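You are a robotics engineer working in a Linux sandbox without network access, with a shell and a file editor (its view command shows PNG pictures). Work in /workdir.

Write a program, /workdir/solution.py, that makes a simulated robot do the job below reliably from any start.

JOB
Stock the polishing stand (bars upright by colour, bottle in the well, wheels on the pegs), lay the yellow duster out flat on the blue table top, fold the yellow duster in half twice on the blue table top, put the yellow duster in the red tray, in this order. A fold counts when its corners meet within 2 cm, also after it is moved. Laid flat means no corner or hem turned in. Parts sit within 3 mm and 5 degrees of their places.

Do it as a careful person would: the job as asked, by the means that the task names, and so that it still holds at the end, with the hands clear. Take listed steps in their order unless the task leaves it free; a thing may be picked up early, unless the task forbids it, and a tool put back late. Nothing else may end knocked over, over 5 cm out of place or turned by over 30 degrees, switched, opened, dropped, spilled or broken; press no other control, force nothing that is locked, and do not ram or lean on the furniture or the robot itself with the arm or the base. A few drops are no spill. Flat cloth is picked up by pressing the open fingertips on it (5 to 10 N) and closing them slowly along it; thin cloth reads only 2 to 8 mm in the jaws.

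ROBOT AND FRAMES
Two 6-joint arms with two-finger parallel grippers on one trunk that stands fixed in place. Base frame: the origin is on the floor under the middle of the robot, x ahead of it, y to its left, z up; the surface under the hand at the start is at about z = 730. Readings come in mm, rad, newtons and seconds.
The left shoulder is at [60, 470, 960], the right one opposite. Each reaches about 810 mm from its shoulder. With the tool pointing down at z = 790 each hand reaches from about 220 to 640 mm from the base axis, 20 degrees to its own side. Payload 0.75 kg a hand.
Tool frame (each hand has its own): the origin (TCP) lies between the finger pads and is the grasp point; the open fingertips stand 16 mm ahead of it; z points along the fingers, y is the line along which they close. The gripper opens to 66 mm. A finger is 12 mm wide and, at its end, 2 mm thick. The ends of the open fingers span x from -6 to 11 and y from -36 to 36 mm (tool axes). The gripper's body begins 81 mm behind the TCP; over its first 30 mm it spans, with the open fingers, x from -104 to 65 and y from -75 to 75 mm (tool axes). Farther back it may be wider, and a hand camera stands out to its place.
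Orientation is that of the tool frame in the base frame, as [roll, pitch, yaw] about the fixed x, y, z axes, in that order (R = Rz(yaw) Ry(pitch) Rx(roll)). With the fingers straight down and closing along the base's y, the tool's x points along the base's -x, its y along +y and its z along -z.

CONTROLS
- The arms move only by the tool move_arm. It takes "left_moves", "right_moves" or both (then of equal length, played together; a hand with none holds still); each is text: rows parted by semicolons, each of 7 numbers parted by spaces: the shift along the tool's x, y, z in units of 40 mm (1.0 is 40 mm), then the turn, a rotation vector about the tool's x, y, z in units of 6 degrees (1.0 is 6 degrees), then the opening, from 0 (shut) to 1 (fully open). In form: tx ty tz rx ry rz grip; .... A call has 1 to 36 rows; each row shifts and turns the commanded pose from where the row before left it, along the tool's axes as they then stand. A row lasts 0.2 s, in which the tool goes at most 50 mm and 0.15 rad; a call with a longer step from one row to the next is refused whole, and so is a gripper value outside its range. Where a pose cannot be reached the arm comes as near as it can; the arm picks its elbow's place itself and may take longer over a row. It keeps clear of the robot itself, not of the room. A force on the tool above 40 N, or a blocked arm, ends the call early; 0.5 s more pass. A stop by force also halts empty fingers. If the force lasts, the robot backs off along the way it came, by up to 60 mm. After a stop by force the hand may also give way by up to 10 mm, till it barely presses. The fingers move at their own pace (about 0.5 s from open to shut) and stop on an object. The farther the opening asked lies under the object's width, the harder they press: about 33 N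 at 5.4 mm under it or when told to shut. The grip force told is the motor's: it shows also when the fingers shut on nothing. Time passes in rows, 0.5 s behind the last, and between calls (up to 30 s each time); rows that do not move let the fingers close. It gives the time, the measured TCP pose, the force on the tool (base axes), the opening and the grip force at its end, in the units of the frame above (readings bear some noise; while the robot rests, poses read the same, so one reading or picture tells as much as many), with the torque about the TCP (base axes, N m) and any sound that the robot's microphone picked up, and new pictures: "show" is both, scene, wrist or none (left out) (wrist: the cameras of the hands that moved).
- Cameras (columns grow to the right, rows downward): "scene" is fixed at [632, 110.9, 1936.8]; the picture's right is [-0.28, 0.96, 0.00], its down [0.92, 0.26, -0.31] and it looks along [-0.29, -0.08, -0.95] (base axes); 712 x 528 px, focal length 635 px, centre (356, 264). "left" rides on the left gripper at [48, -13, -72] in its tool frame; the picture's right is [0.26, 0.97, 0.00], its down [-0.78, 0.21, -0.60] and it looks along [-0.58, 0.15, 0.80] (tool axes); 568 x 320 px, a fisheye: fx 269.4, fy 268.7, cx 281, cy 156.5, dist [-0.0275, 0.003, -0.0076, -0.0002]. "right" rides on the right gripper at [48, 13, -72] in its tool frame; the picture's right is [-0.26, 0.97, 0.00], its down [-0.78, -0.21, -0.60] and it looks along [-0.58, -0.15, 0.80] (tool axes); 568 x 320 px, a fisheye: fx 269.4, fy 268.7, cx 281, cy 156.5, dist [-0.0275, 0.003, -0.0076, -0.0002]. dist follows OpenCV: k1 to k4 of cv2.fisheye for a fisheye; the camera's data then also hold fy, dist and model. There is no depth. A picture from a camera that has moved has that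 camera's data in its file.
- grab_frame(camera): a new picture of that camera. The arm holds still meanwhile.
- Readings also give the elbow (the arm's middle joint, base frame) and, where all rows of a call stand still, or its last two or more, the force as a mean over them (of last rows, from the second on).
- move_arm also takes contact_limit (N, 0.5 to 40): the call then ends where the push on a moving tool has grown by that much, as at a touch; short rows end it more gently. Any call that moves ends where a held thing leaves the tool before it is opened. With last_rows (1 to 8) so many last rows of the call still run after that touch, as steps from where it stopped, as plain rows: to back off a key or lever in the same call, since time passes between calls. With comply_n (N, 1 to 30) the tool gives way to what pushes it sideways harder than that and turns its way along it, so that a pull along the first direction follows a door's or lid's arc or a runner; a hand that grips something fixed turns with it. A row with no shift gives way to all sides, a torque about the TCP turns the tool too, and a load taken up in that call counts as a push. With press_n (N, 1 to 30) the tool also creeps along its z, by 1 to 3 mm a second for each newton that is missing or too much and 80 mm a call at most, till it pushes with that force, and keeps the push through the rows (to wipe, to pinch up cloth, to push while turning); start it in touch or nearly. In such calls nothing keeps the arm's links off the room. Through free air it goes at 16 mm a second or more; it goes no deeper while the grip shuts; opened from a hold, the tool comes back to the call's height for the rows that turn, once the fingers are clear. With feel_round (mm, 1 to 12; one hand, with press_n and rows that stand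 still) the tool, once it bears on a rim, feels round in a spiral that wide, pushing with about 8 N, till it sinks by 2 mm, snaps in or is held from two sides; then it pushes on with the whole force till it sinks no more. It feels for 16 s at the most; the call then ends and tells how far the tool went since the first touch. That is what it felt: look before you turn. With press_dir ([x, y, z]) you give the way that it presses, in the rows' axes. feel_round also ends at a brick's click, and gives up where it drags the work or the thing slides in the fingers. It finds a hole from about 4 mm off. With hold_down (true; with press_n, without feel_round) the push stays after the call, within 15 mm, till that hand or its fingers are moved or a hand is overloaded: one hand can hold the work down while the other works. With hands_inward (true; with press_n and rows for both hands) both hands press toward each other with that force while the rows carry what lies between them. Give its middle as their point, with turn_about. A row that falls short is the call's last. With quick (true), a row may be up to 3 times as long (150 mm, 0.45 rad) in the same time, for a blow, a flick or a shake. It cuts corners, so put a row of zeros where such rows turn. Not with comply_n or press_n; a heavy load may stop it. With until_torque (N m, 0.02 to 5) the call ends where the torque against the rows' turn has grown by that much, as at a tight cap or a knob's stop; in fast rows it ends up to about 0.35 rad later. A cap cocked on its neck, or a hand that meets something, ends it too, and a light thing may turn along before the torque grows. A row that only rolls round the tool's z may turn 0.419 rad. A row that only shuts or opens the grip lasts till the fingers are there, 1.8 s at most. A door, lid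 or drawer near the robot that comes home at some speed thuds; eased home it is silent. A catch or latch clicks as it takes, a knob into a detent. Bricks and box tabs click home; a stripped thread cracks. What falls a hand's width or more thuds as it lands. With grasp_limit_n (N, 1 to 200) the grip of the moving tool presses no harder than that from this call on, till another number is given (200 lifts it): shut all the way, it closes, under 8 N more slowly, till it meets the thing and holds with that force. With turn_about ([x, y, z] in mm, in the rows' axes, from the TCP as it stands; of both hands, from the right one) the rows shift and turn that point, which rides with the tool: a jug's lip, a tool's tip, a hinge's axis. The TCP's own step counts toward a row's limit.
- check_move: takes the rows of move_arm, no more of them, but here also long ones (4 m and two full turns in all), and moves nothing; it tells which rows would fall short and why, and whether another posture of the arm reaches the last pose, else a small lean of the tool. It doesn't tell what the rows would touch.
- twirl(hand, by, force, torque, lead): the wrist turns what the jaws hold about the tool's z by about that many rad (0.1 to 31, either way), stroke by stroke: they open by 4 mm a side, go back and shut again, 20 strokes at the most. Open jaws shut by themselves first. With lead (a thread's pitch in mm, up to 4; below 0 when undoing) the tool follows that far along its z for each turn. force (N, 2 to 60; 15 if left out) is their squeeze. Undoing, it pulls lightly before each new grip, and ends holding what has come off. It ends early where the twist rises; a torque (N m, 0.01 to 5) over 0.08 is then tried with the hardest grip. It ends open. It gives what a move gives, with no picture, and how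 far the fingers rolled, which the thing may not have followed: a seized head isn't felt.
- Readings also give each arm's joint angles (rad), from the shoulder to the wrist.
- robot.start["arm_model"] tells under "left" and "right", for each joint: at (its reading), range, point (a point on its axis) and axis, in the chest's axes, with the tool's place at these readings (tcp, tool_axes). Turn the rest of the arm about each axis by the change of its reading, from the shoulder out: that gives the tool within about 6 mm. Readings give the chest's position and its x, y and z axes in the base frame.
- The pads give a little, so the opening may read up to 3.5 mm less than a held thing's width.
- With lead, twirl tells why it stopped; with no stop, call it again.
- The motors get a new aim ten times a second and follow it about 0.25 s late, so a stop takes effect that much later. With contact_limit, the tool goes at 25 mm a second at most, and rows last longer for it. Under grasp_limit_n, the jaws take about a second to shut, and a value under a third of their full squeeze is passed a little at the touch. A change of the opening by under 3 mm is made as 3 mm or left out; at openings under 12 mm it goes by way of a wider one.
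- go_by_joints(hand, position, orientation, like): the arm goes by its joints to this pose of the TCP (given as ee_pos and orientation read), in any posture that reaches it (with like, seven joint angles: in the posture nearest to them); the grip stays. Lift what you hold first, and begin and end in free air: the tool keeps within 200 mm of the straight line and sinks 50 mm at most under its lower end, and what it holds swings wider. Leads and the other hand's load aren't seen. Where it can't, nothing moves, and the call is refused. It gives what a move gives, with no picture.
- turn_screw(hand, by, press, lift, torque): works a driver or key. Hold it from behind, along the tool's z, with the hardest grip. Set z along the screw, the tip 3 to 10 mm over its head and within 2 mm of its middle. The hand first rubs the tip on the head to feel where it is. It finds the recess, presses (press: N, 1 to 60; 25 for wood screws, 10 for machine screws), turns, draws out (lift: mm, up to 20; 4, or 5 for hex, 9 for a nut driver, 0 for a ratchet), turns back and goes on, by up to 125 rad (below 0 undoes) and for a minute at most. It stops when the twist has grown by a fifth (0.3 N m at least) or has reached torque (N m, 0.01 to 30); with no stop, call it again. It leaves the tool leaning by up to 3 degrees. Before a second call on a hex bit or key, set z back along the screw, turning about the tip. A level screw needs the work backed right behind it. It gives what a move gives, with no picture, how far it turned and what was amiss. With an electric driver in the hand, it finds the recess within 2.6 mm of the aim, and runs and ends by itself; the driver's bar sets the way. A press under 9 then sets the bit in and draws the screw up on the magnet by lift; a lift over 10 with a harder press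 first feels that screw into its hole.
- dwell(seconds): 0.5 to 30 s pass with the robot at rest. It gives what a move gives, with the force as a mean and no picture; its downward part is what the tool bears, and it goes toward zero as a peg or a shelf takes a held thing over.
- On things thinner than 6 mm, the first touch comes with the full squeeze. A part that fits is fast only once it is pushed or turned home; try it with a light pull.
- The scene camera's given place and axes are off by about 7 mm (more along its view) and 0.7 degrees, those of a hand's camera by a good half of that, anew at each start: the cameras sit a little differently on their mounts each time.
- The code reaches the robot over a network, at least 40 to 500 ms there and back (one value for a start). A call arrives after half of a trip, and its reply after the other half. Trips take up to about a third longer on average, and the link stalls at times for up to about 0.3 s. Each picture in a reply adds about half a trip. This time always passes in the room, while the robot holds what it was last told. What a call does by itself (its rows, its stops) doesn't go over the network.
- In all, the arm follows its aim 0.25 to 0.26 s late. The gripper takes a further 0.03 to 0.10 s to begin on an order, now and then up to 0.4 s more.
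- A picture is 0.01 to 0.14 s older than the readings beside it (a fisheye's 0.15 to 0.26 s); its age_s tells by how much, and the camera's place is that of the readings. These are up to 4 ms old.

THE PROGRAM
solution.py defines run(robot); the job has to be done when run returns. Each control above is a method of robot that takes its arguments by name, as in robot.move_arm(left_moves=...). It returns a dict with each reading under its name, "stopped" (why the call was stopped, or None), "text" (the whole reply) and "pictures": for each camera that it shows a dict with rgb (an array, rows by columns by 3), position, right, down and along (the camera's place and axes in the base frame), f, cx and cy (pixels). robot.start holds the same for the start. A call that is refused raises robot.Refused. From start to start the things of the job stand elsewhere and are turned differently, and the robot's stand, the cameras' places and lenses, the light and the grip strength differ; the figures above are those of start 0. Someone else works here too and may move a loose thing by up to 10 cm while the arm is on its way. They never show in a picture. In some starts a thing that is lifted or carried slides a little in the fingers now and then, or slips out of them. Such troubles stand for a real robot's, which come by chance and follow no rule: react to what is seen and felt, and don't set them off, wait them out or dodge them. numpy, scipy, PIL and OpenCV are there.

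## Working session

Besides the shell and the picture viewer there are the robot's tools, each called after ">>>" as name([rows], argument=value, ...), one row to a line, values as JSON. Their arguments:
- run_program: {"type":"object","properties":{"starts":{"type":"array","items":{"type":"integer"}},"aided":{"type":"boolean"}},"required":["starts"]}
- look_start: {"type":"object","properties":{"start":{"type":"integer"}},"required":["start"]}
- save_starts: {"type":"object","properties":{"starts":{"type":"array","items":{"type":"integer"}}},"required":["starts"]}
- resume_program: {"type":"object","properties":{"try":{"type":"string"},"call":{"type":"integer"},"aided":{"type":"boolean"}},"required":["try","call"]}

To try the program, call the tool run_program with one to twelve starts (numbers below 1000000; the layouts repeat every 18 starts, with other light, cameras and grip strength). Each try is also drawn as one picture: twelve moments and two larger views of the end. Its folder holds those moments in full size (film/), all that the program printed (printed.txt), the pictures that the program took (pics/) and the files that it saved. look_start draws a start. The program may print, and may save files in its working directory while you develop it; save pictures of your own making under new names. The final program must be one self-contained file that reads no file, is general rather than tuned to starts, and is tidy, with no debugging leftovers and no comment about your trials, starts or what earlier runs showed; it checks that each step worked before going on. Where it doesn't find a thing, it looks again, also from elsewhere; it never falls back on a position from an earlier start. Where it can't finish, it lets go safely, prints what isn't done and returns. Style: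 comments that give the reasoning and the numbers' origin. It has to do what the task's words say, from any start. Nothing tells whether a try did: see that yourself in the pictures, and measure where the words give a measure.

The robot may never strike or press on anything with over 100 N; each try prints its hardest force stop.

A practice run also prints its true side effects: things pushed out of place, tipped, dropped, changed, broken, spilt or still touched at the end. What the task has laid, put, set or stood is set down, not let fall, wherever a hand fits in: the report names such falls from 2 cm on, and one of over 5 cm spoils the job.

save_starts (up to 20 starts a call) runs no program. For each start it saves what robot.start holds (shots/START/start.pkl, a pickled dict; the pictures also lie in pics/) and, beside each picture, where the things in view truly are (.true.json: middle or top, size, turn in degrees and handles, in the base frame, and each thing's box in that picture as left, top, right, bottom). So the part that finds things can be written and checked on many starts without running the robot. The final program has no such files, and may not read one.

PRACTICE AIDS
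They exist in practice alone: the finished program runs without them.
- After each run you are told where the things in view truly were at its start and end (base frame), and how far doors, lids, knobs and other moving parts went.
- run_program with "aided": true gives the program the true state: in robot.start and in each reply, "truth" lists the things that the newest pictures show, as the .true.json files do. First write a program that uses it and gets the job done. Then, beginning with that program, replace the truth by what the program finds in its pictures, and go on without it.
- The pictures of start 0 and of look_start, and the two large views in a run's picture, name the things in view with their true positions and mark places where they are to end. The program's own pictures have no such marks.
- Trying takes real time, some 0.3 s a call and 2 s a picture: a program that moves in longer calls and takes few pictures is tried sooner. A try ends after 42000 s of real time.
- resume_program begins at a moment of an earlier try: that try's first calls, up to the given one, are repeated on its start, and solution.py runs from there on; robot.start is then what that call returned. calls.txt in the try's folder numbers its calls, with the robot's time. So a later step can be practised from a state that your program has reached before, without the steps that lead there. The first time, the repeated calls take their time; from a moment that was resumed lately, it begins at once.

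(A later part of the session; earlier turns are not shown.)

```bash
cd /workdir && cat dev/sv.py | head -50; dev/fl.sh 046 047 048 049; ls runs | tail -5; ls runs/047*
```

```text
"""python3 dev/sv.py cols res run:num,num|all|tag=a,b ... : top-view crops (scene), true corners marked; tags come from out.txt"""
import sys,re,os; sys.path.insert(0,'/workdir/dev')
from off import *
def topview(v,res=1.2,h=2,marks=True):
    tx,ty=v.d['given']['table'][:2]
    xs=np.arange(190,620,res); ys=np.arange(ty-210,ty+250,res)+float(os.environ.get("DY",0))
    P=np.stack([*np.meshgrid(xs,ys,indexing='ij'),np.full((len(xs),len(ys)),730.+h)],-1)
    px=v.project(P).astype(np.float32)
    im=cv2.remap(v.rgb.astype(np.uint8),px[...,0],px[...,1],cv2.INTER_CUBIC)
    if marks:
        for t in v.truth or []:
            if t['name']=='yellow duster':
                for k,c in enumerate(t['own_corners']):
                    q=v.lift(v.project(np.array(c)),h); u=(int((q[1]-ys[0])/res),int((q[0]-xs[0])/res))
                    cv2.circle(im,u,2,(255,0,255),-1); cv2.putText(im,'%d:%d'%(k,c[2]-730),(u[0]+4,u[1]-3),0,.35,(255,0,255),1)
    return im
if __name__=='__main__':
    ims=[];labels=[]
    for a in sys.argv[3:]:
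        run,nums=a.split(':')
        for d in sorted(glob.glob('/workdir/runs/%s'%run) or glob.glob('/workdir/runs/%s*'%run)):
            if nums.startswith('tag='):
                ns=[int(l[1:].split()[0]) for l in open(d+'/out.txt') if re.search(r'\] (%s)\S* CLOTH'%nums[4:].replace(',','|'),l)]
                have=[int(f[-7:-4]) for f in glob.glob(d+'/v*.pkl')]
                fs=[d+'/v%03d.pkl'%max(h for h in have if h<=n) for n in ns]
            else: fs=sorted(glob.glob(d+'/v*.pkl')) if nums=='all' else [d+'/v%03d.pkl'%int(n) for n in nums.split(',')]
            for f in fs:
                v=load(f); labels.append(d.split('start')[-1]+' '+f[-7:-4]); res=float(sys.argv[2])
                ims.append(topview(v,res) if v.name=='scene' else cv2.resize(img(v),None,fx=460/res/568,fy=460/res/568,interpolation=cv2.INTER_AREA))
    show(ims,int(sys.argv[1]),1,labels)
== 046_start0
280 JOB scan(w,w.left,(400,-80),(400,240),8,0,-15,150); fold2(w,cloth,56); scan(w,w.left,(400,20),(400,240),6,0,-15,150)
281 start [[435,-57,6],[446,-50,10],[431,243,6],[438,231,1]]  top 27.00 open 0.51
281 no room [400. -80.]
281 no room [400. -34.3]
281 no room [400. 11.4]
297 left w 3.50
298 pinched! [[438,-41,6],[450,-24,6],[436,222,5],[442,212,1]]  top 42.00 open 0.44
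300 hung! [[445,-26,2],[446,-56,28],[453,-15,14],[446,-16,2]]  top 156.00 open 0.09
302 laid [[442,61,7],[455,78,10],[466,88,1],[445,67,1]]  top 44.00 open 0.24
306 fold2 [[442,61,7],[455,78,10],[466,88,1],[445,67,1]]  top 31.00 open 0.27
306 GAPS {(1,0): 21,(2,0): 36,(2,1): 15,(3,0): 7,(3,1): 15,(3,2): 30} 
306 no room [400. 20.]
== 047_start0
280 JOB fold2(w,cloth,66)
281 start [[435,-57,6],[446,-50,10],[431,243,6],[438,231,1]]  top 27.00 open 0.51
286 left w 8.60
287 pinched! [[440,-53,6],[449,-35,8],[436,210,5],[442,201,1]]  top 29.00 open 0.42
289 hung! [[419,21,1],[430,-36,9],[445,-2,25],[438,1,14]]  top 158.00 open 0.09
291 laid [[429,50,2],[448,75,8],[465,105,1],[442,84,1]]  top 42.00 open 0.25
295 fold2 [[429,50,2],[448,75,8],[465,105,1],[442,84,1]]  top 37.00 open 0.28
295 GAPS {(1,0): 31,(2,0): 66,(2,1): 34,(3,0): 36,(3,1): 11,(3,2): 31} 
== 048_start0
280 JOB fold2(w,cloth,46)
281 start [[435,-57,6],[446,-50,10],[431,243,6],[438,231,1]]  top 27.00 open 0.51
286 left w 2.20
287 pinched! [[436,-61,6],[447,-41,7],[435,222,5],[441,212,1]]  top 28.00 open 0.45
289 hung! [[386,-61,6],[445,-22,2],[453,32,19],[344,131,1]]  top 150.00 open 0.22
291 laid [[354,-38,6],[471,73,4],[464,76,1],[334,151,1]]  top 33.00 open 0.34
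295 fold2 [[354,-39,6],[472,72,4],[464,76,1],[334,150,1]]  top 32.00 open 0.35
295 GAPS {(2,1): 9} 
== 049_start0
280 JOB fold2(w,cloth,56,18,L=175)
281 start [[435,-57,6],[446,-50,10],[431,243,6],[438,231,1]]  top 27.00 open 0.51
286 left w 6.10
287 pinched! [[384,-61,6],[399,-57,9],[409,227,5],[418,218,1]]  top 29.00 open 0.44
289 hung! [[380,-91,12],[404,-83,32],[375,-61,19],[372,-60,8]]  top 195.00 open 0.13
291 laid [[363,27,6],[389,45,4],[361,52,1],[353,61,1]]  top 41.00 open 0.21
295 fold2 [[363,26,6],[391,43,4],[361,51,1],[353,61,1]]  top 35.00 open 0.22
295 GAPS {(1,0): 33,(2,0): 25,(2,1): 31,(3,0): 36,(3,1): 42,(3,2): 13} 
045_start8
046_start0
047_start0
048_start0
049_start0
calls.txt
ck295.pkl
film
film.png
out.txt
pics
printed.txt
solution.py
v281.pkl
v287.pkl
v289.pkl
v291.pkl
v295.pkl
```

```bash
cd /workdir && python3 dev/sv.py 4 1.1 046:281,298,302,306 047:287,295 049:287,295 && python3 - <<'E'
import pickle
d=pickle.load(open('/workdir/runs/046_start0/v306.pkl','rb'))
for t in d['truth']:
    if 'dust' in t['name'] or 'tray' in t['name']: print(t)
E
```

```text
{'name': 'yellow duster', 'centre': [382.0, 139.0, 737.0], 'corners': [[312.0, 207.0, 747.0], [318.0, 62.0, 752.0], [466.0, 88.0, 731.0], [451.0, 220.0, 746.0]], 'top_z': 761.0, 'own_corners': [[442.0, 61.0, 737.0], [455.0, 78.0, 740.0], [466.0, 88.0, 731.0], [445.0, 67.0, 731.0]], 'lies_open': 0.27}
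{'name': 'red tray', 'top': [450.0, 375.0, 734.0], 'size': [200.0, 200.0], 'yaw': 90.0}
{'name': 'white tray', 'centre': [192.0, 682.0, 740.0], 'size': [190.0, 95.0, 20.0], 'yaw': 0.0, 'tilt': 0, 'foot_top_z': [730.0, 750.0]}
```

View /workdir/v/a.png

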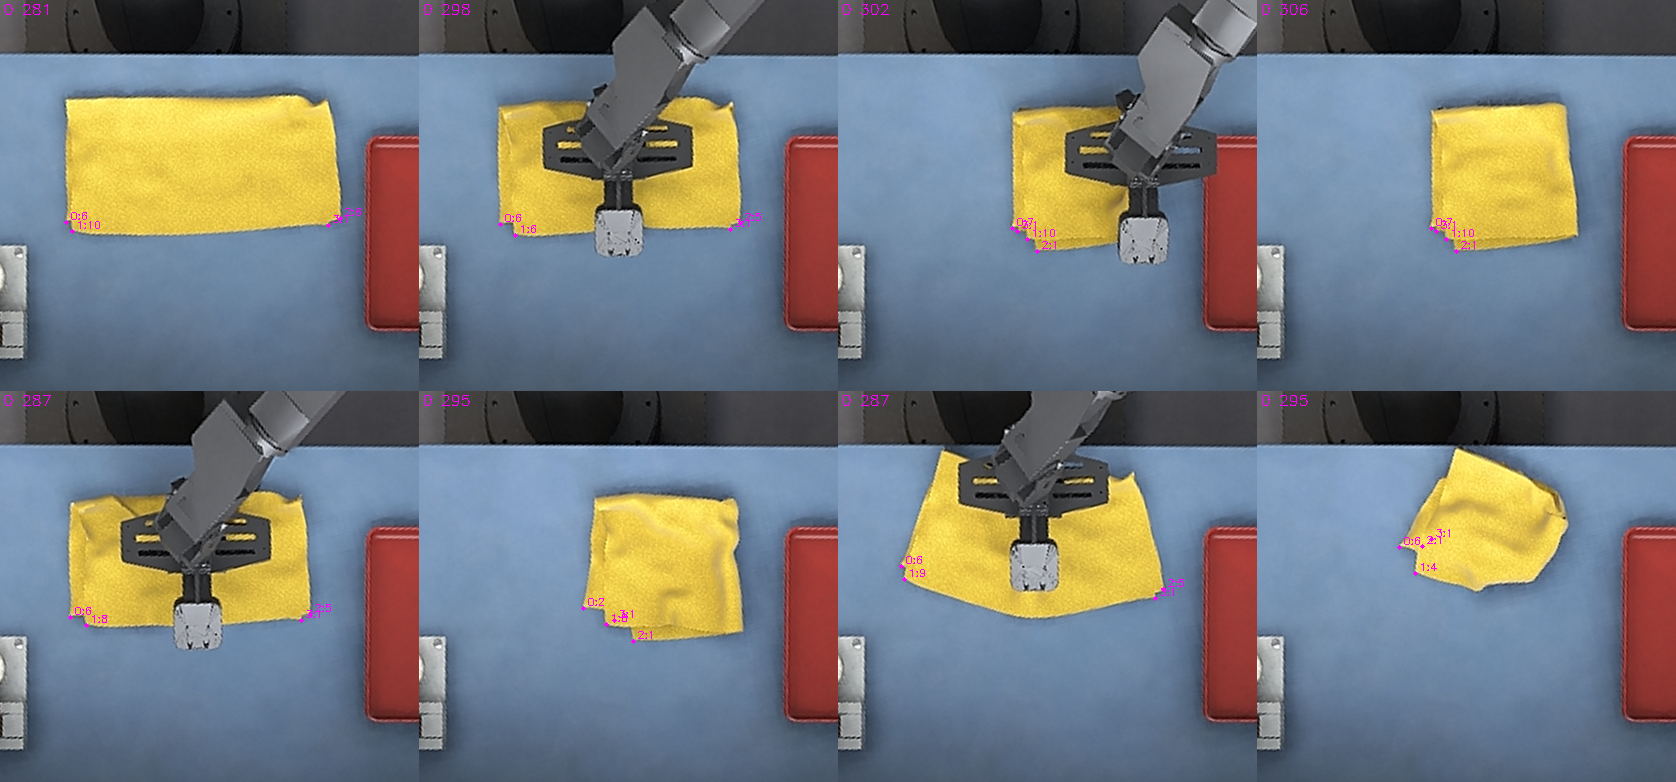

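```bash
cd /workdir && python3 - <<'E'
s=open('dev/main_k1.py').read()
s=s.replace("def run(robot):",'''def fold2e(w, cloth, span=44, out=6., still=0.45, dx=0., top=105., stop=12., pitch=0., low=16., look=True):
    arm = w.left; middle, ahead, size = cloth.frame(); across = left_of(ahead)
    middle, length = cloth.chord(middle + dx * ahead, across, 25)
    end, goal = middle + length / 2 * across, middle - (length / 2 - stop) * across
    note('ends', end, goal)
    w.pinch(arm, w.pinch_pose(arm, end + (out - span / 2) * across, ahead, span=span), span, -still * span * across); cloth_truth(w, 'pinched!')
    start = tips(arm)[:2]; hd = angle_of(ahead)
    arc = lambda parts: [at(start + p * (goal - start), h) for p, h in parts]
    w.carry(arm, arc([(0.06, 0.3 * top), (0.25, 0.8 * top), (0.5, top)]), hd, 15); cloth_truth(w, 'hung!')
    w.carry(arm, arc([(0.75, 0.8 * top), (0.94, 0.4 * top), (1, low)]), hd, 15); cloth_truth(w, 'laid'); note('tips', tips(arm))
    w.let_go(arm); w.release()
    cloth, c = report(w, 'fold2'); note('GAPS', gaps(c), cloth.frame()); return cloth
def run(robot):''')
open('dev/main_k1.py','w').write(s)
E
./b.sh main_k1; cat > dev/queue.txt <<'E'
fold2e(w,cloth,44,6,0.45)
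fold2e(w,cloth,36,4,0.0)
fold2e(w,cloth,30,10,0.45)
E
```

```text
(no output)
```

>>> resume_program(try="045_start0", call=280, aided=true)

```text
start 0: the program ran to its end; ended at 693 s after 15 calls; force stops 0; side effects: none; picture: runs/050_start0/film.png
truly, at the start (base frame, mm): compound bar middle [380.0, -221.0, 766.0], turned -118.0 degrees; compound bar middle [386.0, -277.0, 766.0], turned 44.0 degrees; compound bar middle [316.0, 28.0, 766.0], turned 109.0 degrees; felt wheel middle [332.0, -69.0, 739.0], turned 58.0 degrees; felt wheel middle [305.0, -216.0, 739.0], turned 76.0 degrees; felt wheel middle [303.0, -331.0, 739.0], turned 110.0 degrees; polish bottle middle [433.0, -381.0, 770.0], turned -48.0 degrees; yellow duster middle [505.0, 97.0, 750.0], its own corners [[527.0, 59.0, 731.0], [508.0, -37.0, 733.0], [458.0, 104.0, 799.0], [561.0, 197.0, 731.0]], 30% lying open; blue table top top [493.0, 80.0, 730.0], turned 90.0 degrees; red tray top [450.0, 375.0, 734.0], turned 90.0 degrees; red tray middle [450.0, 375.0, 742.0], turned -90.0 degrees
truly, at the end (base frame, mm): compound bar middle [562.0, -142.0, 774.0], turned -91.0 degrees; compound bar middle [563.0, -201.0, 774.0], turned 90.0 degrees; compound bar middle [563.0, -263.0, 774.0], turned 90.0 degrees; felt wheel middle [500.0, -146.0, 747.0], turned 20.0 degrees; felt wheel middle [500.0, -314.0, 747.0], turned 47.0 degrees; felt wheel middle [500.0, -230.0, 747.0], turned 88.0 degrees; polish bottle middle [561.0, -330.0, 778.0], turned -1.0 degrees; yellow duster middle [379.0, 28.0, 737.0], its own corners [[435.0, -60.0, 737.0], [448.0, -48.0, 738.0], [427.0, -78.0, 733.0], [467.0, 121.0, 731.0]], 33% lying open; blue table top top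 [493.0, 80.0, 730.0], turned 90.0 degrees; red tray top [450.0, 375.0, 734.0], turned 90.0 degrees; brown spares box left lid wing middle [332.0, -685.0, 731.0], turned to 0.0 degrees (shut 90.0, open 0.0); white tray middle [192.0, 682.0, 740.0], turned 0.0 degrees; brown spares box lid middle [428.0, -688.0, 731.0], turned to 0.0 degrees (shut 90.0, open 0.0); brown spares box lid flap middle [428.0, -587.0, 731.0], turned to 0.0 degrees (shut 90.0, open 0.0); brown spares box left back ear middle [322.0, -795.0, 731.0], turned to 0.0 degrees (shut 90.0, open 0.0); clothes brush middle [202.0, 870.0, 778.0], turned 14.0 degrees
truly, parts that move: brown spares box left lid wing turns from 90 (shut) to 0 (open) degrees: 0 at the start, 0 to 0 on the way, 0 at the end; brown spares box lid turns from 90 (shut) to 0 (open) degrees: 0 at the start, 0 to 0 on the way, 0 at the end; brown spares box lid flap turns from 90 (shut) to 0 (open) degrees: 0 at the start, 0 to 0 on the way, 0 at the end; brown spares box left back ear turns from 90 (shut) to 0 (open) degrees: 0 at the start, 0 to 0 on the way, 0 at the end; brown spares box back wall turns from 90 (shut) to 0 (open) degrees: -0 at the start, -0 to -0 on the way, -0 at the end; brown spares box right lid wing turns from 90 (shut) to 0 (open) degrees: 0 at the start, 0 to 0 on the way, 0 at the end
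```

>>> resume_program(try="045_start0", call=280, aided=true)

```text
start 0: the program ran to its end; ended at 693 s after 15 calls; force stops 0; side effects: none; picture: runs/051_start0/film.png
truly, at the start (base frame, mm): compound bar middle [380.0, -221.0, 766.0], turned -118.0 degrees; compound bar middle [386.0, -277.0, 766.0], turned 44.0 degrees; compound bar middle [316.0, 28.0, 766.0], turned 109.0 degrees; felt wheel middle [332.0, -69.0, 739.0], turned 58.0 degrees; felt wheel middle [305.0, -216.0, 739.0], turned 76.0 degrees; felt wheel middle [303.0, -331.0, 739.0], turned 110.0 degrees; polish bottle middle [433.0, -381.0, 770.0], turned -48.0 degrees; yellow duster middle [505.0, 97.0, 750.0], its own corners [[527.0, 59.0, 731.0], [508.0, -37.0, 733.0], [458.0, 104.0, 799.0], [561.0, 197.0, 731.0]], 30% lying open; blue table top top [493.0, 80.0, 730.0], turned 90.0 degrees; red tray top [450.0, 375.0, 734.0], turned 90.0 degrees; red tray middle [450.0, 375.0, 742.0], turned -90.0 degrees
truly, at the end (base frame, mm): compound bar middle [562.0, -142.0, 774.0], turned -91.0 degrees; compound bar middle [563.0, -201.0, 774.0], turned 90.0 degrees; compound bar middle [563.0, -263.0, 774.0], turned 90.0 degrees; felt wheel middle [500.0, -146.0, 747.0], turned 20.0 degrees; felt wheel middle [500.0, -314.0, 747.0], turned 47.0 degrees; felt wheel middle [500.0, -230.0, 747.0], turned 88.0 degrees; polish bottle middle [561.0, -330.0, 778.0], turned -1.0 degrees; yellow duster middle [378.0, 31.0, 737.0], its own corners [[431.0, -55.0, 736.0], [445.0, -43.0, 736.0], [435.0, -77.0, 732.0], [461.0, 127.0, 731.0]], 30% lying open; blue table top top [493.0, 80.0, 730.0], turned 90.0 degrees; red tray top [450.0, 375.0, 734.0],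 turned 90.0 degrees; brown spares box left lid wing middle [332.0, -685.0, 731.0], turned to 0.0 degrees (shut 90.0, open 0.0); white tray middle [192.0, 682.0, 740.0], turned 0.0 degrees; brown spares box lid middle [428.0, -688.0, 731.0], turned to 0.0 degrees (shut 90.0, open 0.0); brown spares box lid flap middle [428.0, -587.0, 731.0], turned to 0.0 degrees (shut 90.0, open 0.0); brown spares box left back ear middle [322.0, -795.0, 731.0], turned to 0.0 degrees (shut 90.0, open 0.0); clothes brush middle [202.0, 870.0, 778.0], turned 14.0 degrees
truly, parts that move: brown spares box left lid wing turns from 90 (shut) to 0 (open) degrees: 0 at the start, 0 to 0 on the way, 0 at the end; brown spares box lid turns from 90 (shut) to 0 (open) degrees: 0 at the start, 0 to 0 on the way, 0 at the end; brown spares box lid flap turns from 90 (shut) to 0 (open) degrees: 0 at the start, 0 to 0 on the way, 0 at the end; brown spares box left back ear turns from 90 (shut) to 0 (open) degrees: 0 at the start, 0 to 0 on the way, 0 at the end; brown spares box back wall turns from 90 (shut) to 0 (open) degrees: -0 at the start, -0 to -0 on the way, -0 at the end; brown spares box right lid wing turns from 90 (shut) to 0 (open) degrees: 0 at the start, 0 to 0 on the way, 0 at the end
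```

>>> resume_program(try="045_start0", call=280, aided=true)

```text
start 0: the program ran to its end; ended at 693 s after 15 calls; force stops 0; side effects: none; picture: runs/052_start0/film.png
truly, at the start (base frame, mm): compound bar middle [380.0, -221.0, 766.0], turned -118.0 degrees; compound bar middle [386.0, -277.0, 766.0], turned 44.0 degrees; compound bar middle [316.0, 28.0, 766.0], turned 109.0 degrees; felt wheel middle [332.0, -69.0, 739.0], turned 58.0 degrees; felt wheel middle [305.0, -216.0, 739.0], turned 76.0 degrees; felt wheel middle [303.0, -331.0, 739.0], turned 110.0 degrees; polish bottle middle [433.0, -381.0, 770.0], turned -48.0 degrees; yellow duster middle [505.0, 97.0, 750.0], its own corners [[527.0, 59.0, 731.0], [508.0, -37.0, 733.0], [458.0, 104.0, 799.0], [561.0, 197.0, 731.0]], 30% lying open; blue table top top [493.0, 80.0, 730.0], turned 90.0 degrees; red tray top [450.0, 375.0, 734.0], turned 90.0 degrees; red tray middle [450.0, 375.0, 742.0], turned -90.0 degrees
truly, at the end (base frame, mm): compound bar middle [562.0, -142.0, 774.0], turned -91.0 degrees; compound bar middle [563.0, -201.0, 774.0], turned 90.0 degrees; compound bar middle [563.0, -263.0, 774.0], turned 90.0 degrees; felt wheel middle [500.0, -146.0, 747.0], turned 20.0 degrees; felt wheel middle [500.0, -314.0, 747.0], turned 47.0 degrees; felt wheel middle [500.0, -230.0, 747.0], turned 88.0 degrees; polish bottle middle [561.0, -330.0, 778.0], turned -1.0 degrees; yellow duster middle [378.0, 35.0, 736.0], its own corners [[432.0, -64.0, 737.0], [444.0, -56.0, 739.0], [431.0, -61.0, 737.0], [461.0, 149.0, 731.0]], 33% lying open; blue table top top [493.0, 80.0, 730.0], turned 90.0 degrees; red tray top [450.0, 375.0, 734.0],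 turned 90.0 degrees; brown spares box left lid wing middle [332.0, -685.0, 731.0], turned to 0.0 degrees (shut 90.0, open 0.0); white tray middle [192.0, 682.0, 740.0], turned 0.0 degrees; brown spares box lid middle [428.0, -688.0, 731.0], turned to 0.0 degrees (shut 90.0, open 0.0); brown spares box lid flap middle [428.0, -587.0, 731.0], turned to 0.0 degrees (shut 90.0, open 0.0); brown spares box left back ear middle [322.0, -795.0, 731.0], turned to 0.0 degrees (shut 90.0, open 0.0); clothes brush middle [202.0, 870.0, 778.0], turned 14.0 degrees
truly, parts that move: brown spares box left lid wing turns from 90 (shut) to 0 (open) degrees: 0 at the start, 0 to 0 on the way, 0 at the end; brown spares box lid turns from 90 (shut) to 0 (open) degrees: 0 at the start, 0 to 0 on the way, 0 at the end; brown spares box lid flap turns from 90 (shut) to 0 (open) degrees: 0 at the start, 0 to 0 on the way, 0 at the end; brown spares box left back ear turns from 90 (shut) to 0 (open) degrees: 0 at the start, 0 to 0 on the way, 0 at the end; brown spares box back wall turns from 90 (shut) to 0 (open) degrees: -0 at the start, -0 to -0 on the way, -0 at the end; brown spares box right lid wing turns from 90 (shut) to 0 (open) degrees: 0 at the start, 0 to 0 on the way, 0 at the end
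```

```bash
cd /workdir && dev/fl.sh 050 051 052; python3 dev/sv.py 4 1.2 050:tag=pinched,hung,laid,fold2 051:tag=pinched,hung,laid,fold2 052:tag=pinched,hung,laid,fold2
```

```text
== 050_start0
280 JOB fold2e(w,cloth,44,6,0.45)
281 start [[435,-57,6],[446,-50,10],[431,243,6],[438,231,1]]  top 27.00 open 0.51
281 ends [368.9 238.8] [373. -46.7]
286 left w 4.80
287 pinched! [[434,-56,7],[447,-45,8],[412,237,9],[438,231,1]]  top 22.00 open 0.48
289 hung! [[434,-58,7],[447,-47,8],[403,113,112],[436,228,13]]  top 112.00 open 0.41
291 laid [[435,-59,7],[448,-49,8],[415,-14,30],[466,121,1]]  top 38.00 open 0.31
291 tips [373.1 -44.3 744.6]
295 fold2 [[435,-60,7],[448,-48,8],[427,-78,3],[467,121,1]]  top 38.00 open 0.33
295 GAPS {(1,0): 18,(2,0): 20,(2,1): 37} 
== 051_start0
280 JOB fold2e(w,cloth,36,4,0.0)
281 start [[435,-57,6],[446,-50,10],[431,243,6],[438,231,1]]  top 27.00 open 0.51
281 ends [368.9 238.8] [373. -46.7]
286 left w 2.20
287 pinched! [[433,-47,7],[446,-35,7],[413,252,9],[440,240,1]]  top 21.00 open 0.49
289 hung! [[433,-47,7],[446,-35,7],[401,128,109],[435,233,19]]  top 111.00 open 0.39
291 laid [[431,-55,7],[444,-43,7],[407,-6,27],[461,127,1]]  top 38.00 open 0.28
291 tips [373.3 -43.5 744.9]
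295 fold2 [[431,-55,6],[445,-43,6],[435,-77,2],[461,127,1]]  top 35.00 open 0.30
295 GAPS {(1,0): 18,(2,0): 22,(2,1): 35} 
== 052_start0
280 JOB fold2e(w,cloth,30,10,0.45)
281 start [[435,-57,6],[446,-50,10],[431,243,6],[438,231,1]]  top 27.00 open 0.51
281 ends [368.9 238.8] [373. -46.7]
286 left w 1.90
287 pinched! [[435,-57,7],[447,-48,9],[432,231,23],[443,229,1]]  top 28.00 open 0.50
289 hung! [[435,-57,7],[447,-48,9],[414,120,107],[436,233,2]]  top 110.00 open 0.44
291 laid [[432,-64,7],[444,-56,9],[429,-55,30],[459,148,1]]  top 32.00 open 0.33
291 tips [371.6 -44.3 744.9]
295 fold2 [[432,-64,7],[444,-56,9],[431,-61,7],[461,149,1]]  top 29.00 open 0.33
295 GAPS {(1,0): 14,(2,0): 3,(2,1): 14} 
```

View /workdir/v/a.png

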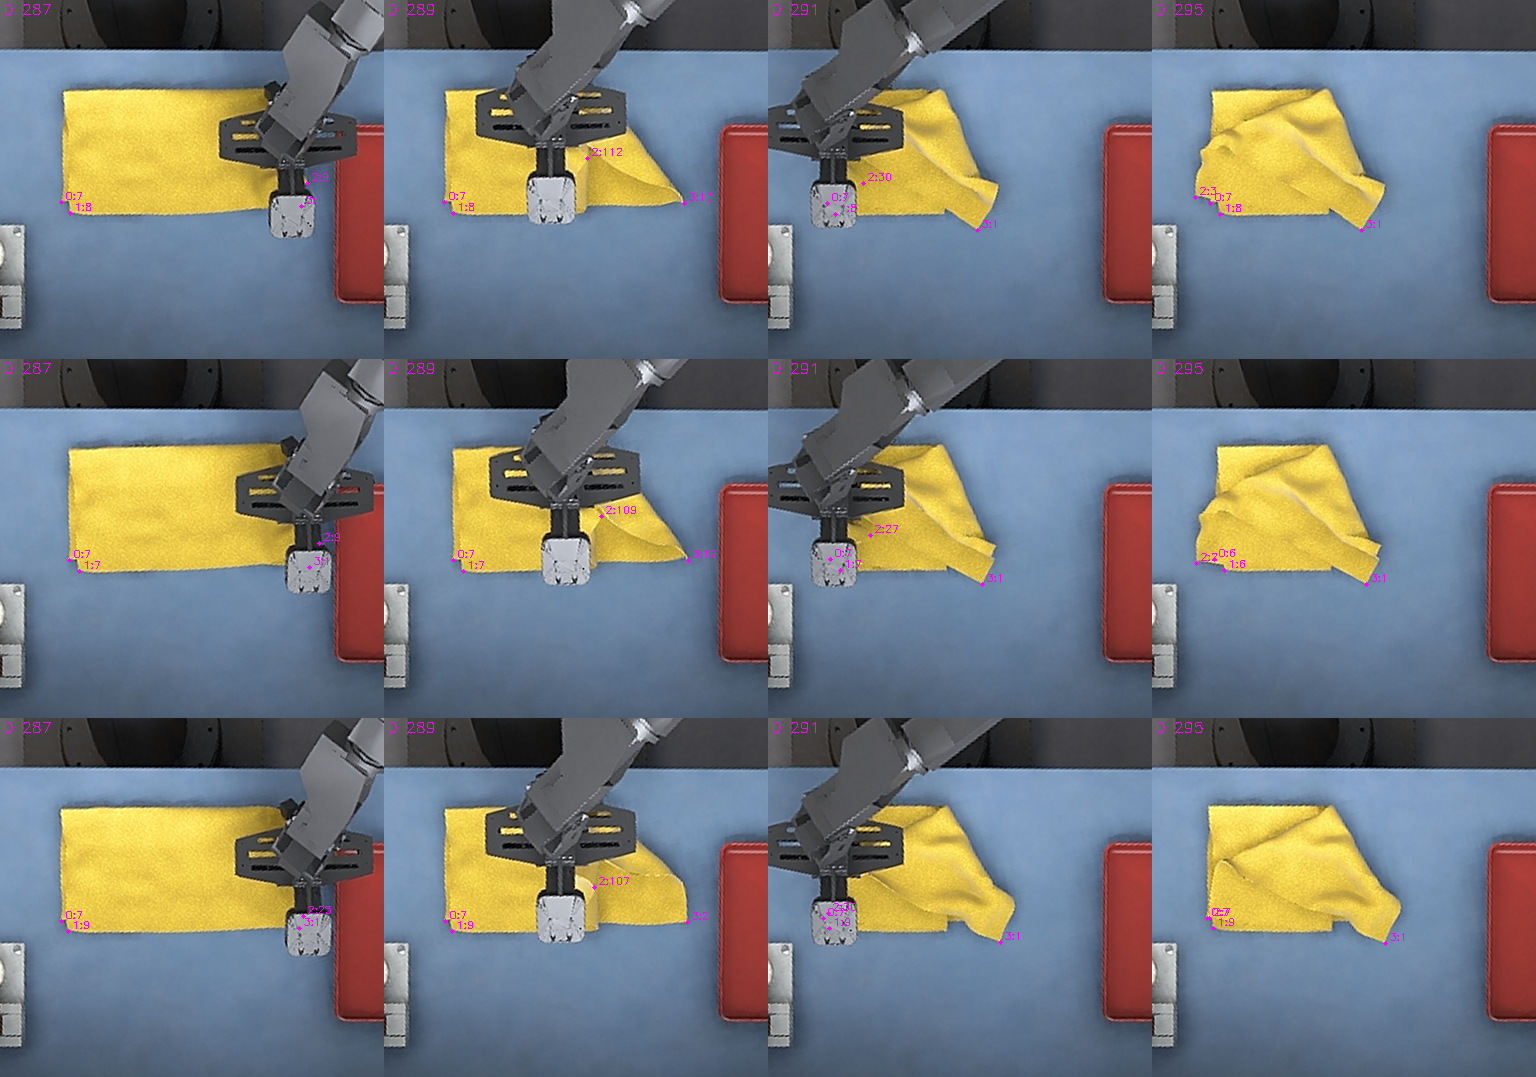

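```bash
cd /workdir && python3 - <<'E'
s=open('dev/main_k1.py').read()
s=s.replace("pitch=0., low=16., look=True):\n    arm = w.left; middle, ahead, size = cloth.frame(); across = left_of(ahead)","side=1, low=16., look=True):\n    arm = w.left; middle, ahead, size = cloth.frame(); across = side * left_of(ahead)")
s=s.replace("def run(robot):",'''def pair_carry(w, middles, offset, lean, speed):
    left, right = tips(w.left), tips(w.right)
    undone = np.maximum(0.0, 1 - np.arange(len(middles) + 1) / 1.0)
    st = paced(np.c_[[(left + right) / 2, *middles], offset + undone[:, None] * ((left - right)[:2] - offset)], speed)
    paths = {arm: w.carried(arm, [reaching(arm, r[:3] + side * np.r_[r[3:], 0] / 2, -side * np.pi / 2, lean) for r in st], 0) for arm, side in zip(w.arms, (1, -1))}
    note('gap', min(hands_gaps([a], [b]).min() for a, b in zip(*paths.values())), min(forearm_gap(w.left, a, b) for a, b in zip(*paths.values())), min(forearm_gap(w.right, b, a) for a, b in zip(*paths.values())))
    w.bear(paths)
def fold2g(w, cloth, spans=(40, 40), out=(5., 5.), still=0.45, lean=24., bias=0., slack=0., y1=150., L=140.):
    middle, ahead, size = cloth.frame(); across = left_of(ahead)
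    middle = cloth.chord(middle + 20 * ahead, across, 35)[0] - 20 * ahead + bias * across
    middle, depth = cloth.chord(middle, ahead, 15); note('middle', middle, depth)
    for arm, side, span, o in zip((w.right, w.left), (-1, 1), spans, out):
        pose = tips_at(at(middle + side * (depth / 2 + o - span / 2) * ahead, 0), angle_of(-side * across), lean * DEG)
        note('room', arm.room(pose))
        w.pinch(arm, pose, span, -side * still * span * ahead)
    cloth_truth(w, 'pinched!')
    offset = (norm(tips(w.left) - tips(w.right)) - slack) * X
    end, run = np.array([middle[0], y1]), L + 70
    pair_carry(w, [at(middle, L + 12), at(end - (run - 10) * Y, L + 22), at(end - run * Y, L + 8)], offset, lean * DEG, 15); cloth_truth(w, 'hung!')
    pair_carry(w, [at(end - (run - step) * Y, height + 2) for step, height in laying(run, L)], offset, lean * DEG, 17); cloth_truth(w, 'laid')
    w.let_go(*w.arms); w.release()
    cloth, c = report(w, 'fold2'); note('GAPS', gaps(c), cloth.frame()); return cloth
def run(robot):''')
open('dev/main_k1.py','w').write(s)
E
./b.sh main_k1; cat > dev/queue.txt <<'E'
fold2e(w,cloth,40,5,0.45,side=-1)
fold2g(w,cloth)
E
cat src/45_room.py | sed -n 1,80p
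```

```text
# ---------------------------------------------------------------- keeping the hand clear

TIP_X = 3.4                             # the middle of the fingertips along the tool's x
FLIGHT = 105.0                          # over the table; the tallest thing, the bottle in its well, is 86


def spaced(*ranges):
    return np.array(list(itertools.product(*(np.linspace(a, b, int((b - a) / 14) + 2) if b > a else [a]
                                             for a, b in ranges))))


# The gripper's body as described, and a box round the camera.
HAND_BODY = np.vstack([spaced((-104, 65), (-75, 75), (-81, -81)), spaced((30, 72), (-34, 34), (-61, -61)),
                       spaced((72, 72), (-34, 34), (-110, -75)), spaced((65, 65), (-75, 75), (-125, -95)),
                       spaced((-104, -104), (-40, 40), (-125, -95)), spaced((45, 45), (-40, 40), (-200, -140))])


def hand_points(width):
    """Points on the hand in the tool frame. The fingers widen and thicken from their tips on."""
    fingers = [(x, side * (width / 2 + out), TIP - up) for up in range(0, 76, 6) for side in (-1, 1)
               for x in (-1.4 - 0.19 * up, 8.2 + 0.15 * up) for out in (0.0, 2 + 0.6 * up)]
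    return np.vstack([fingers, HAND_BODY])


class Columns:
    """Obstacles as upright columns: (pose, half sizes, rounding, top over the table) each."""

    def __init__(self, columns):
        self.middles = np.array([pose.p[:2] for pose, *_ in columns])
        self.turns = np.exp(-1j * np.array([pose.yaw for pose, *_ in columns]))
        self.halves, self.radii, self.tops = (np.array([column[k] for column in columns], float) for k in (1, 2, 3))

    def clearance(self, points):
        local = ((points[:, None, :2] - self.middles) @ (1, 1j)) * self.turns
        dx, dy = np.abs(local.real) - self.halves[:, 0], np.abs(local.imag) - self.halves[:, 1]
        aside = np.hypot(dx.clip(0), dy.clip(0)) + np.maximum(dx, dy).clip(None, 0) - self.radii
        over = points[:, 2:] - TABLE_Z - self.tops
        return (np.hypot(aside.clip(0), over.clip(0)) + np.maximum(aside, over).clip(None, 0)).min()


class Pilot(Finder):
    """Moves the hands between the things."""

    def obstacles(self, but=None):
        stand = self.stand
        columns = [(on_table(PLATFORM_X - 500, 0), (500, 590), 0, PLATFORM_Z - TABLE_Z),
                   (self.table * Pose((TABLE_HALF[0] + 470, 0, 0)), (500, 2000), 0, 2000),    # the wall's rails
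                   (stand * Pose((np.mean(RACK[:2]), np.mean(RACK[2:]), 0)),
                    (np.ptp(RACK[:2]) / 2, np.ptp(RACK[2:]) / 2), 0, RACK_TOP),
                   (stand * Pose((*WELL, 0)), (0, 0), WELL_RADIUS, RACK_TOP)]
        columns += [(stand * Pose((*peg, 0)), (0, 0), 5, PEG_TOP) for peg in PEGS]
        columns += [(self.tray * Pose(R=rot_z(k * np.pi / 2)) * Pose((TRAY_HALF - 3, 0, 0)), (3, TRAY_HALF), 0, TRAY_RIM)
                    for k in range(4)]
        for part in self.loose + self.seated:
            if part is but:
                continue
            top = part.points[:, 2].max() - TABLE_Z
            if part.upright and part.kind != "bar":
                columns.append((part.pose, (0, 0), SHAPES[part.kind][:, 0].max(), top))
            else:
                (x, y), size, angle = cv2.minAreaRect(part.points[:, :2].astype(np.float32))
                columns.append((on_table(x, y, angle * DEG), np.divide(size, 2), 0, top))
        return Columns(columns)

    def fly(self, arm, goal, load=np.zeros((0, 3)), opening=None, but=None):
        """Swing to a goal, by the lowest arc that keeps the hand and its load (tool frame) clear."""
        columns, here = self.obstacles(but), arm.pose
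        points = np.vstack([hand_points(max(arm.width, opening or 0)), load])
        enough = min(15.0, columns.clearance(here(points)) - 3, columns.clearance(goal(points)) - 3)
        ways = []
        for height in (0, FLIGHT + 10, FLIGHT + 50, FLIGHT + 100):
            a, b = (pose.raised(max(0.0, TABLE_Z + height - pose(points)[:, 2].min())) for pose in (here, goal))
            path = (line(here, a) if a.p[2] > here.p[2] else []) + arm.swing(b, a)
            path += line(b, goal) if b.p[2] > goal.p[2] else []
            ways.append((min(columns.clearance(pose(points)) for pose in path), path))
            if ways[-1][0] > enough:
                break
        return self.play({arm: max(ways, key=lambda way: way[0])[1]}, None if opening is None else {arm: opening})
```

>>> resume_program(try="045_start0", call=280, aided=true)

```text
start 0: the program ran to its end; ended at 692 s after 15 calls; force stops 0; side effects: none; picture: runs/053_start0/film.png
truly, at the start (base frame, mm): compound bar middle [380.0, -221.0, 766.0], turned -118.0 degrees; compound bar middle [386.0, -277.0, 766.0], turned 44.0 degrees; compound bar middle [316.0, 28.0, 766.0], turned 109.0 degrees; felt wheel middle [332.0, -69.0, 739.0], turned 58.0 degrees; felt wheel middle [305.0, -216.0, 739.0], turned 76.0 degrees; felt wheel middle [303.0, -331.0, 739.0], turned 110.0 degrees; polish bottle middle [433.0, -381.0, 770.0], turned -48.0 degrees; yellow duster middle [505.0, 97.0, 750.0], its own corners [[527.0, 59.0, 731.0], [508.0, -37.0, 733.0], [458.0, 104.0, 799.0], [561.0, 197.0, 731.0]], 30% lying open; blue table top top [493.0, 80.0, 730.0], turned 90.0 degrees; red tray top [450.0, 375.0, 734.0], turned 90.0 degrees; red tray middle [450.0, 375.0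, 742.0], turned -90.0 degrees
truly, at the end (base frame, mm): compound bar middle [562.0, -142.0, 774.0], turned -91.0 degrees; compound bar middle [563.0, -201.0, 774.0], turned 90.0 degrees; compound bar middle [563.0, -263.0, 774.0], turned 90.0 degrees; felt wheel middle [500.0, -146.0, 747.0], turned 20.0 degrees; felt wheel middle [500.0, -314.0, 747.0], turned 47.0 degrees; felt wheel middle [500.0, -230.0, 747.0], turned 88.0 degrees; polish bottle middle [561.0, -330.0, 778.0], turned -1.0 degrees; yellow duster middle [370.0, 178.0, 737.0], its own corners [[419.0, 269.0, 739.0], [438.0, 269.0, 735.0], [435.0, 228.0, 731.0], [440.0, 221.0, 731.0]], 28% lying open; blue table top top [493.0, 80.0, 730.0], turned 90.0 degrees; red tray top [450.0, 375.0, 734.0], turned 90.0 degrees; brown spares box left lid wing middle [332.0, -685.0, 731.0], turned to 0.0 degrees (shut 90.0, open 0.0); white tray middle [192.0, 682.0, 740.0], turned 0.0 degrees; brown spares box lid middle [428.0, -688.0, 731.0], turned to 0.0 degrees (shut 90.0, open 0.0); brown spares box lid flap middle [428.0, -587.0, 731.0], turned to 0.0 degrees (shut 90.0, open 0.0); brown spares box left back ear middle [322.0, -795.0, 731.0], turned to 0.0 degrees (shut 90.0, open 0.0); clothes brush middle [202.0, 870.0, 778.0], turned 14.0 degrees
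truly, parts that move: brown spares box left lid wing turns from 90 (shut) to 0 (open) degrees: 0 at the start, 0 to 0 on the way, 0 at the end; brown spares box lid turns from 90 (shut) to 0 (open) degrees: 0 at the start, 0 to 0 on the way, 0 at the end; brown spares box lid flap turns from 90 (shut) to 0 (open) degrees: 0 at the start, 0 to 0 on the way, 0 at the end; brown spares box left back ear turns from 90 (shut) to 0 (open) degrees: 0 at the start, 0 to 0 on the way, 0 at the end; brown spares box back wall turns from 90 (shut) to 0 (open) degrees: -0 at the start, -0 to -0 on the way, -0 at the end; brown spares box right lid wing turns from 90 (shut) to 0 (open) degrees: 0 at the start, 0 to 0 on the way, 0 at the end
```

>>> resume_program(try="045_start0", call=280, aided=true)

```text
start 0: the program ran to its end; ended at 715 s after 21 calls; force stops 0; side effects: none; picture: runs/054_start0/film.png
truly, at the start (base frame, mm): compound bar middle [380.0, -221.0, 766.0], turned -118.0 degrees; compound bar middle [386.0, -277.0, 766.0], turned 44.0 degrees; compound bar middle [316.0, 28.0, 766.0], turned 109.0 degrees; felt wheel middle [332.0, -69.0, 739.0], turned 58.0 degrees; felt wheel middle [305.0, -216.0, 739.0], turned 76.0 degrees; felt wheel middle [303.0, -331.0, 739.0], turned 110.0 degrees; polish bottle middle [433.0, -381.0, 770.0], turned -48.0 degrees; yellow duster middle [505.0, 97.0, 750.0], its own corners [[527.0, 59.0, 731.0], [508.0, -37.0, 733.0], [458.0, 104.0, 799.0], [561.0, 197.0, 731.0]], 30% lying open; blue table top top [493.0, 80.0, 730.0], turned 90.0 degrees; red tray top [450.0, 375.0, 734.0], turned 90.0 degrees; red tray middle [450.0, 375.0, 742.0], turned -90.0 degrees
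truly, at the end (base frame, mm): compound bar middle [562.0, -142.0, 774.0], turned -91.0 degrees; compound bar middle [563.0, -201.0, 774.0], turned 90.0 degrees; compound bar middle [563.0, -263.0, 774.0], turned 90.0 degrees; felt wheel middle [500.0, -146.0, 747.0], turned 20.0 degrees; felt wheel middle [500.0, -314.0, 747.0], turned 47.0 degrees; felt wheel middle [500.0, -230.0, 747.0], turned 88.0 degrees; polish bottle middle [561.0, -330.0, 778.0], turned -1.0 degrees; yellow duster middle [348.0, 97.0, 742.0], its own corners [[345.0, -24.0, 731.0], [444.0, 58.0, 734.0], [404.0, 129.0, 733.0], [357.0, 82.0, 731.0]], 31% lying open; blue table top top [493.0, 80.0, 730.0], turned 90.0 degrees; red tray top [450.0, 375.0, 734.0], turned 90.0 degrees; brown spares box left lid wing middle [332.0, -685.0, 731.0], turned to 0.0 degrees (shut 90.0, open 0.0); white tray middle [192.0, 682.0, 740.0], turned 0.0 degrees; brown spares box lid flap middle [428.0, -587.0, 731.0], turned to 0.0 degrees (shut 90.0, open 0.0); brown spares box lid middle [428.0, -688.0, 731.0], turned to 0.0 degrees (shut 90.0, open 0.0); brown spares box left back ear middle [322.0, -795.0, 731.0], turned to 0.0 degrees (shut 90.0, open 0.0); clothes brush middle [202.0, 870.0, 778.0], turned 14.0 degrees
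truly, parts that move: brown spares box left lid wing turns from 90 (shut) to 0 (open) degrees: 0 at the start, 0 to 0 on the way, 0 at the end; brown spares box lid turns from 90 (shut) to 0 (open) degrees: 0 at the start, 0 to 0 on the way, 0 at the end; brown spares box lid flap turns from 90 (shut) to 0 (open) degrees: 0 at the start, 0 to 0 on the way, 0 at the end; brown spares box left back ear turns from 90 (shut) to 0 (open) degrees: 0 at the start, 0 to 0 on the way, 0 at the end
```

```bash
cd /workdir && dev/fl.sh 053 054; python3 dev/sv.py 4 1.2 053:tag=pinched,hung,laid,fold2 054:tag=pinched,hung,laid,fold2
```

```text
== 053_start0
280 JOB fold2e(w,cloth,40,5,0.45,side=-1)
281 start [[435,-57,6],[446,-50,10],[431,243,6],[438,231,1]]  top 27.00 open 0.51
281 ends [373.1 -58.7] [369.1 226.8]
286 left w 3.50
287 pinched! [[402,-62,23],[426,-58,36],[435,226,5],[440,219,1]]  top 36.00 open 0.46
289 hung! [[392,73,94],[419,65,105],[435,227,5],[440,219,1]]  top 127.00 open 0.28
291 laid [[390,200,28],[419,197,41],[435,229,5],[440,221,1]]  top 56.00 open 0.22
291 tips [368.3 227.9 749.4]
295 fold2 [[419,269,9],[438,269,5],[435,228,1],[440,221,1]]  top 41.00 open 0.28
295 GAPS {(1,0): 19,(2,0): 44,(2,1): 41,(3,0): 52,(3,1): 48,(3,2): 9} 
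== 054_start0
280 JOB fold2g(w,cloth)
281 start [[435,-57,6],[446,-50,10],[431,243,6],[438,231,1]]  top 27.00 open 0.51
281 middle [371.9 91.4] 148.68
281 room 0.19
286 right w 2.90
286 room 0.39
291 left w 2.70
292 pinched! [[425,-56,6],[442,-40,7],[432,236,4],[435,233,1]]  top 29.00 open 0.44
292 gap -51.72 69.72 69.30
294 hung! [[339,-41,1],[416,-107,18],[375,22,9],[352,19,1]]  top 159.00 open 0.20
294 gap -61.05 68.37 67.66
296 laid [[340,-21,1],[443,58,4],[406,130,2],[359,84,1]]  top 38.00 open 0.29
301 fold2 [[345,-24,1],[444,58,4],[404,129,3],[357,82,1]]  top 42.00 open 0.31
301 GAPS {(2,1): 81,(3,2): 66} 
```

View /workdir/v/a.png

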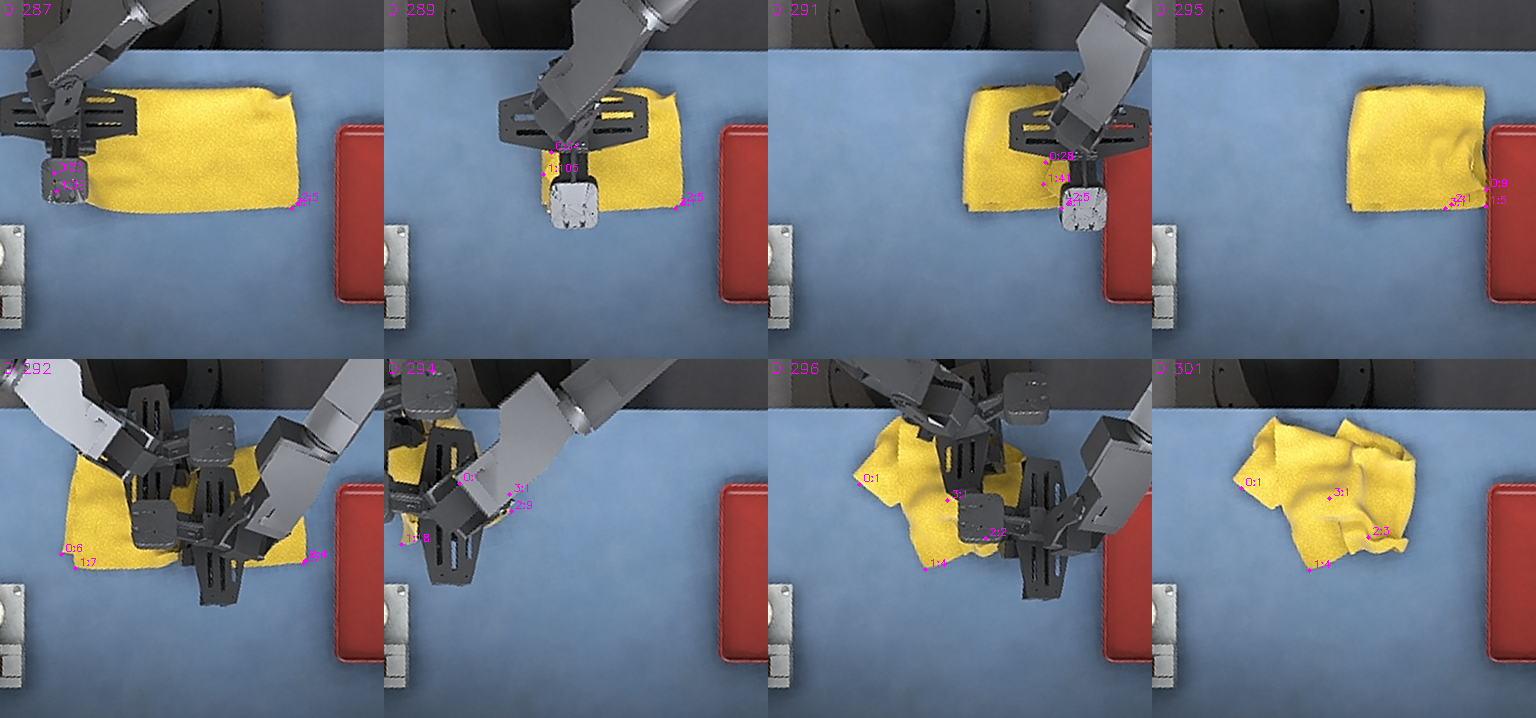

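```bash
cd /workdir
python3 - <<'E'
s=open('dev/main_k1.py').read()
a=s.index("def pair_carry"); b=s.index("def run(robot):")
s=s[:a]+'''def scoop(w, arm, edge, inward, span, out, tilt, tilt2=None, still=0.9, force=PRESS):
    tilt2 = tilt if tilt2 is None else tilt2
    level = w.pinch_pose(arm, edge + (span / 2 - out) * inward, left_of(inward), span=span); inw = np.r_[inward, 0]
    def tilted(t): return rot(t * DEG * np.cross(-UP, inw)) @ level.R
    def pose(outer, width, t):
        R = tilted(t); y = R[:, 1] * np.sign(R[:, 1] @ inw); return Pose(outer + width / 2 * y - R @ PINCH, R)
    first = pose(at(edge - out * inward, 0), span, tilt)
    w.touch(arm, first, span, force); off = arm.pose.p - first.p
    widths = np.r_[np.linspace(span, 13, int(span / 6) - 1)[1:], 0, 0]
    path = [pose(at(edge + (-out + (0.5 + still / 2) * (span - k)) * inward, 0), k, tilt + (tilt2 - tilt) * min(1, (span - k) / (span - 13))).moved(off) for k in widths]
    w.stroke(arm, path, widths, force); note('pinched', arm.name, arm.pose.p - first.p, arm.force, arm.width); w.check_hold(arm)
def fold2s(w, cloth, span=40, out=5., tilt=10., tilt2=None, still=0.9, dx=0., top=105., extra=2., side=1, low=16., x=0.):
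    arm = w.left; middle, ahead, size = cloth.frame(); across = side * left_of(ahead)
    middle, length = cloth.chord(middle + dx * ahead, across, 25)
    end, goal = middle + length / 2 * across, middle - (length / 2 - (span - out + extra)) * across + x * ahead
    note('ends', end, goal)
    scoop(w, arm, end, -across, span, out, tilt, tilt2, still); cloth_truth(w, 'pinched!')
    start = tips(arm)[:2]; hd = angle_of(ahead)
    arc = lambda parts: [at(start + p * (goal - start), h) for p, h in parts]
    w.carry(arm, arc([(0.06, 0.3 * top), (0.25, 0.8 * top), (0.5, top)]), hd, 15); cloth_truth(w, 'hung!')
    w.carry(arm, arc([(0.75, 0.8 * top), (0.94, 0.4 * top), (1, low)]), hd, 15); cloth_truth(w, 'laid'); note('tips', tips(arm))
    w.let_go(arm); w.release()
    cloth, c = report(w, 'fold2'); note('GAPS', gaps(c), cloth.frame()); return cloth
'''+s[b:]
open('dev/main_k1.py','w').write(s)
E
./b.sh main_k1; cat > dev/queue.txt <<'E'
fold2s(w,cloth,40,6,9,top=95)
fold2s(w,cloth,40,6,16,top=95)
fold2s(w,cloth,40,6,9,22,side=-1,top=95)
E
```

```text
(no output)
```

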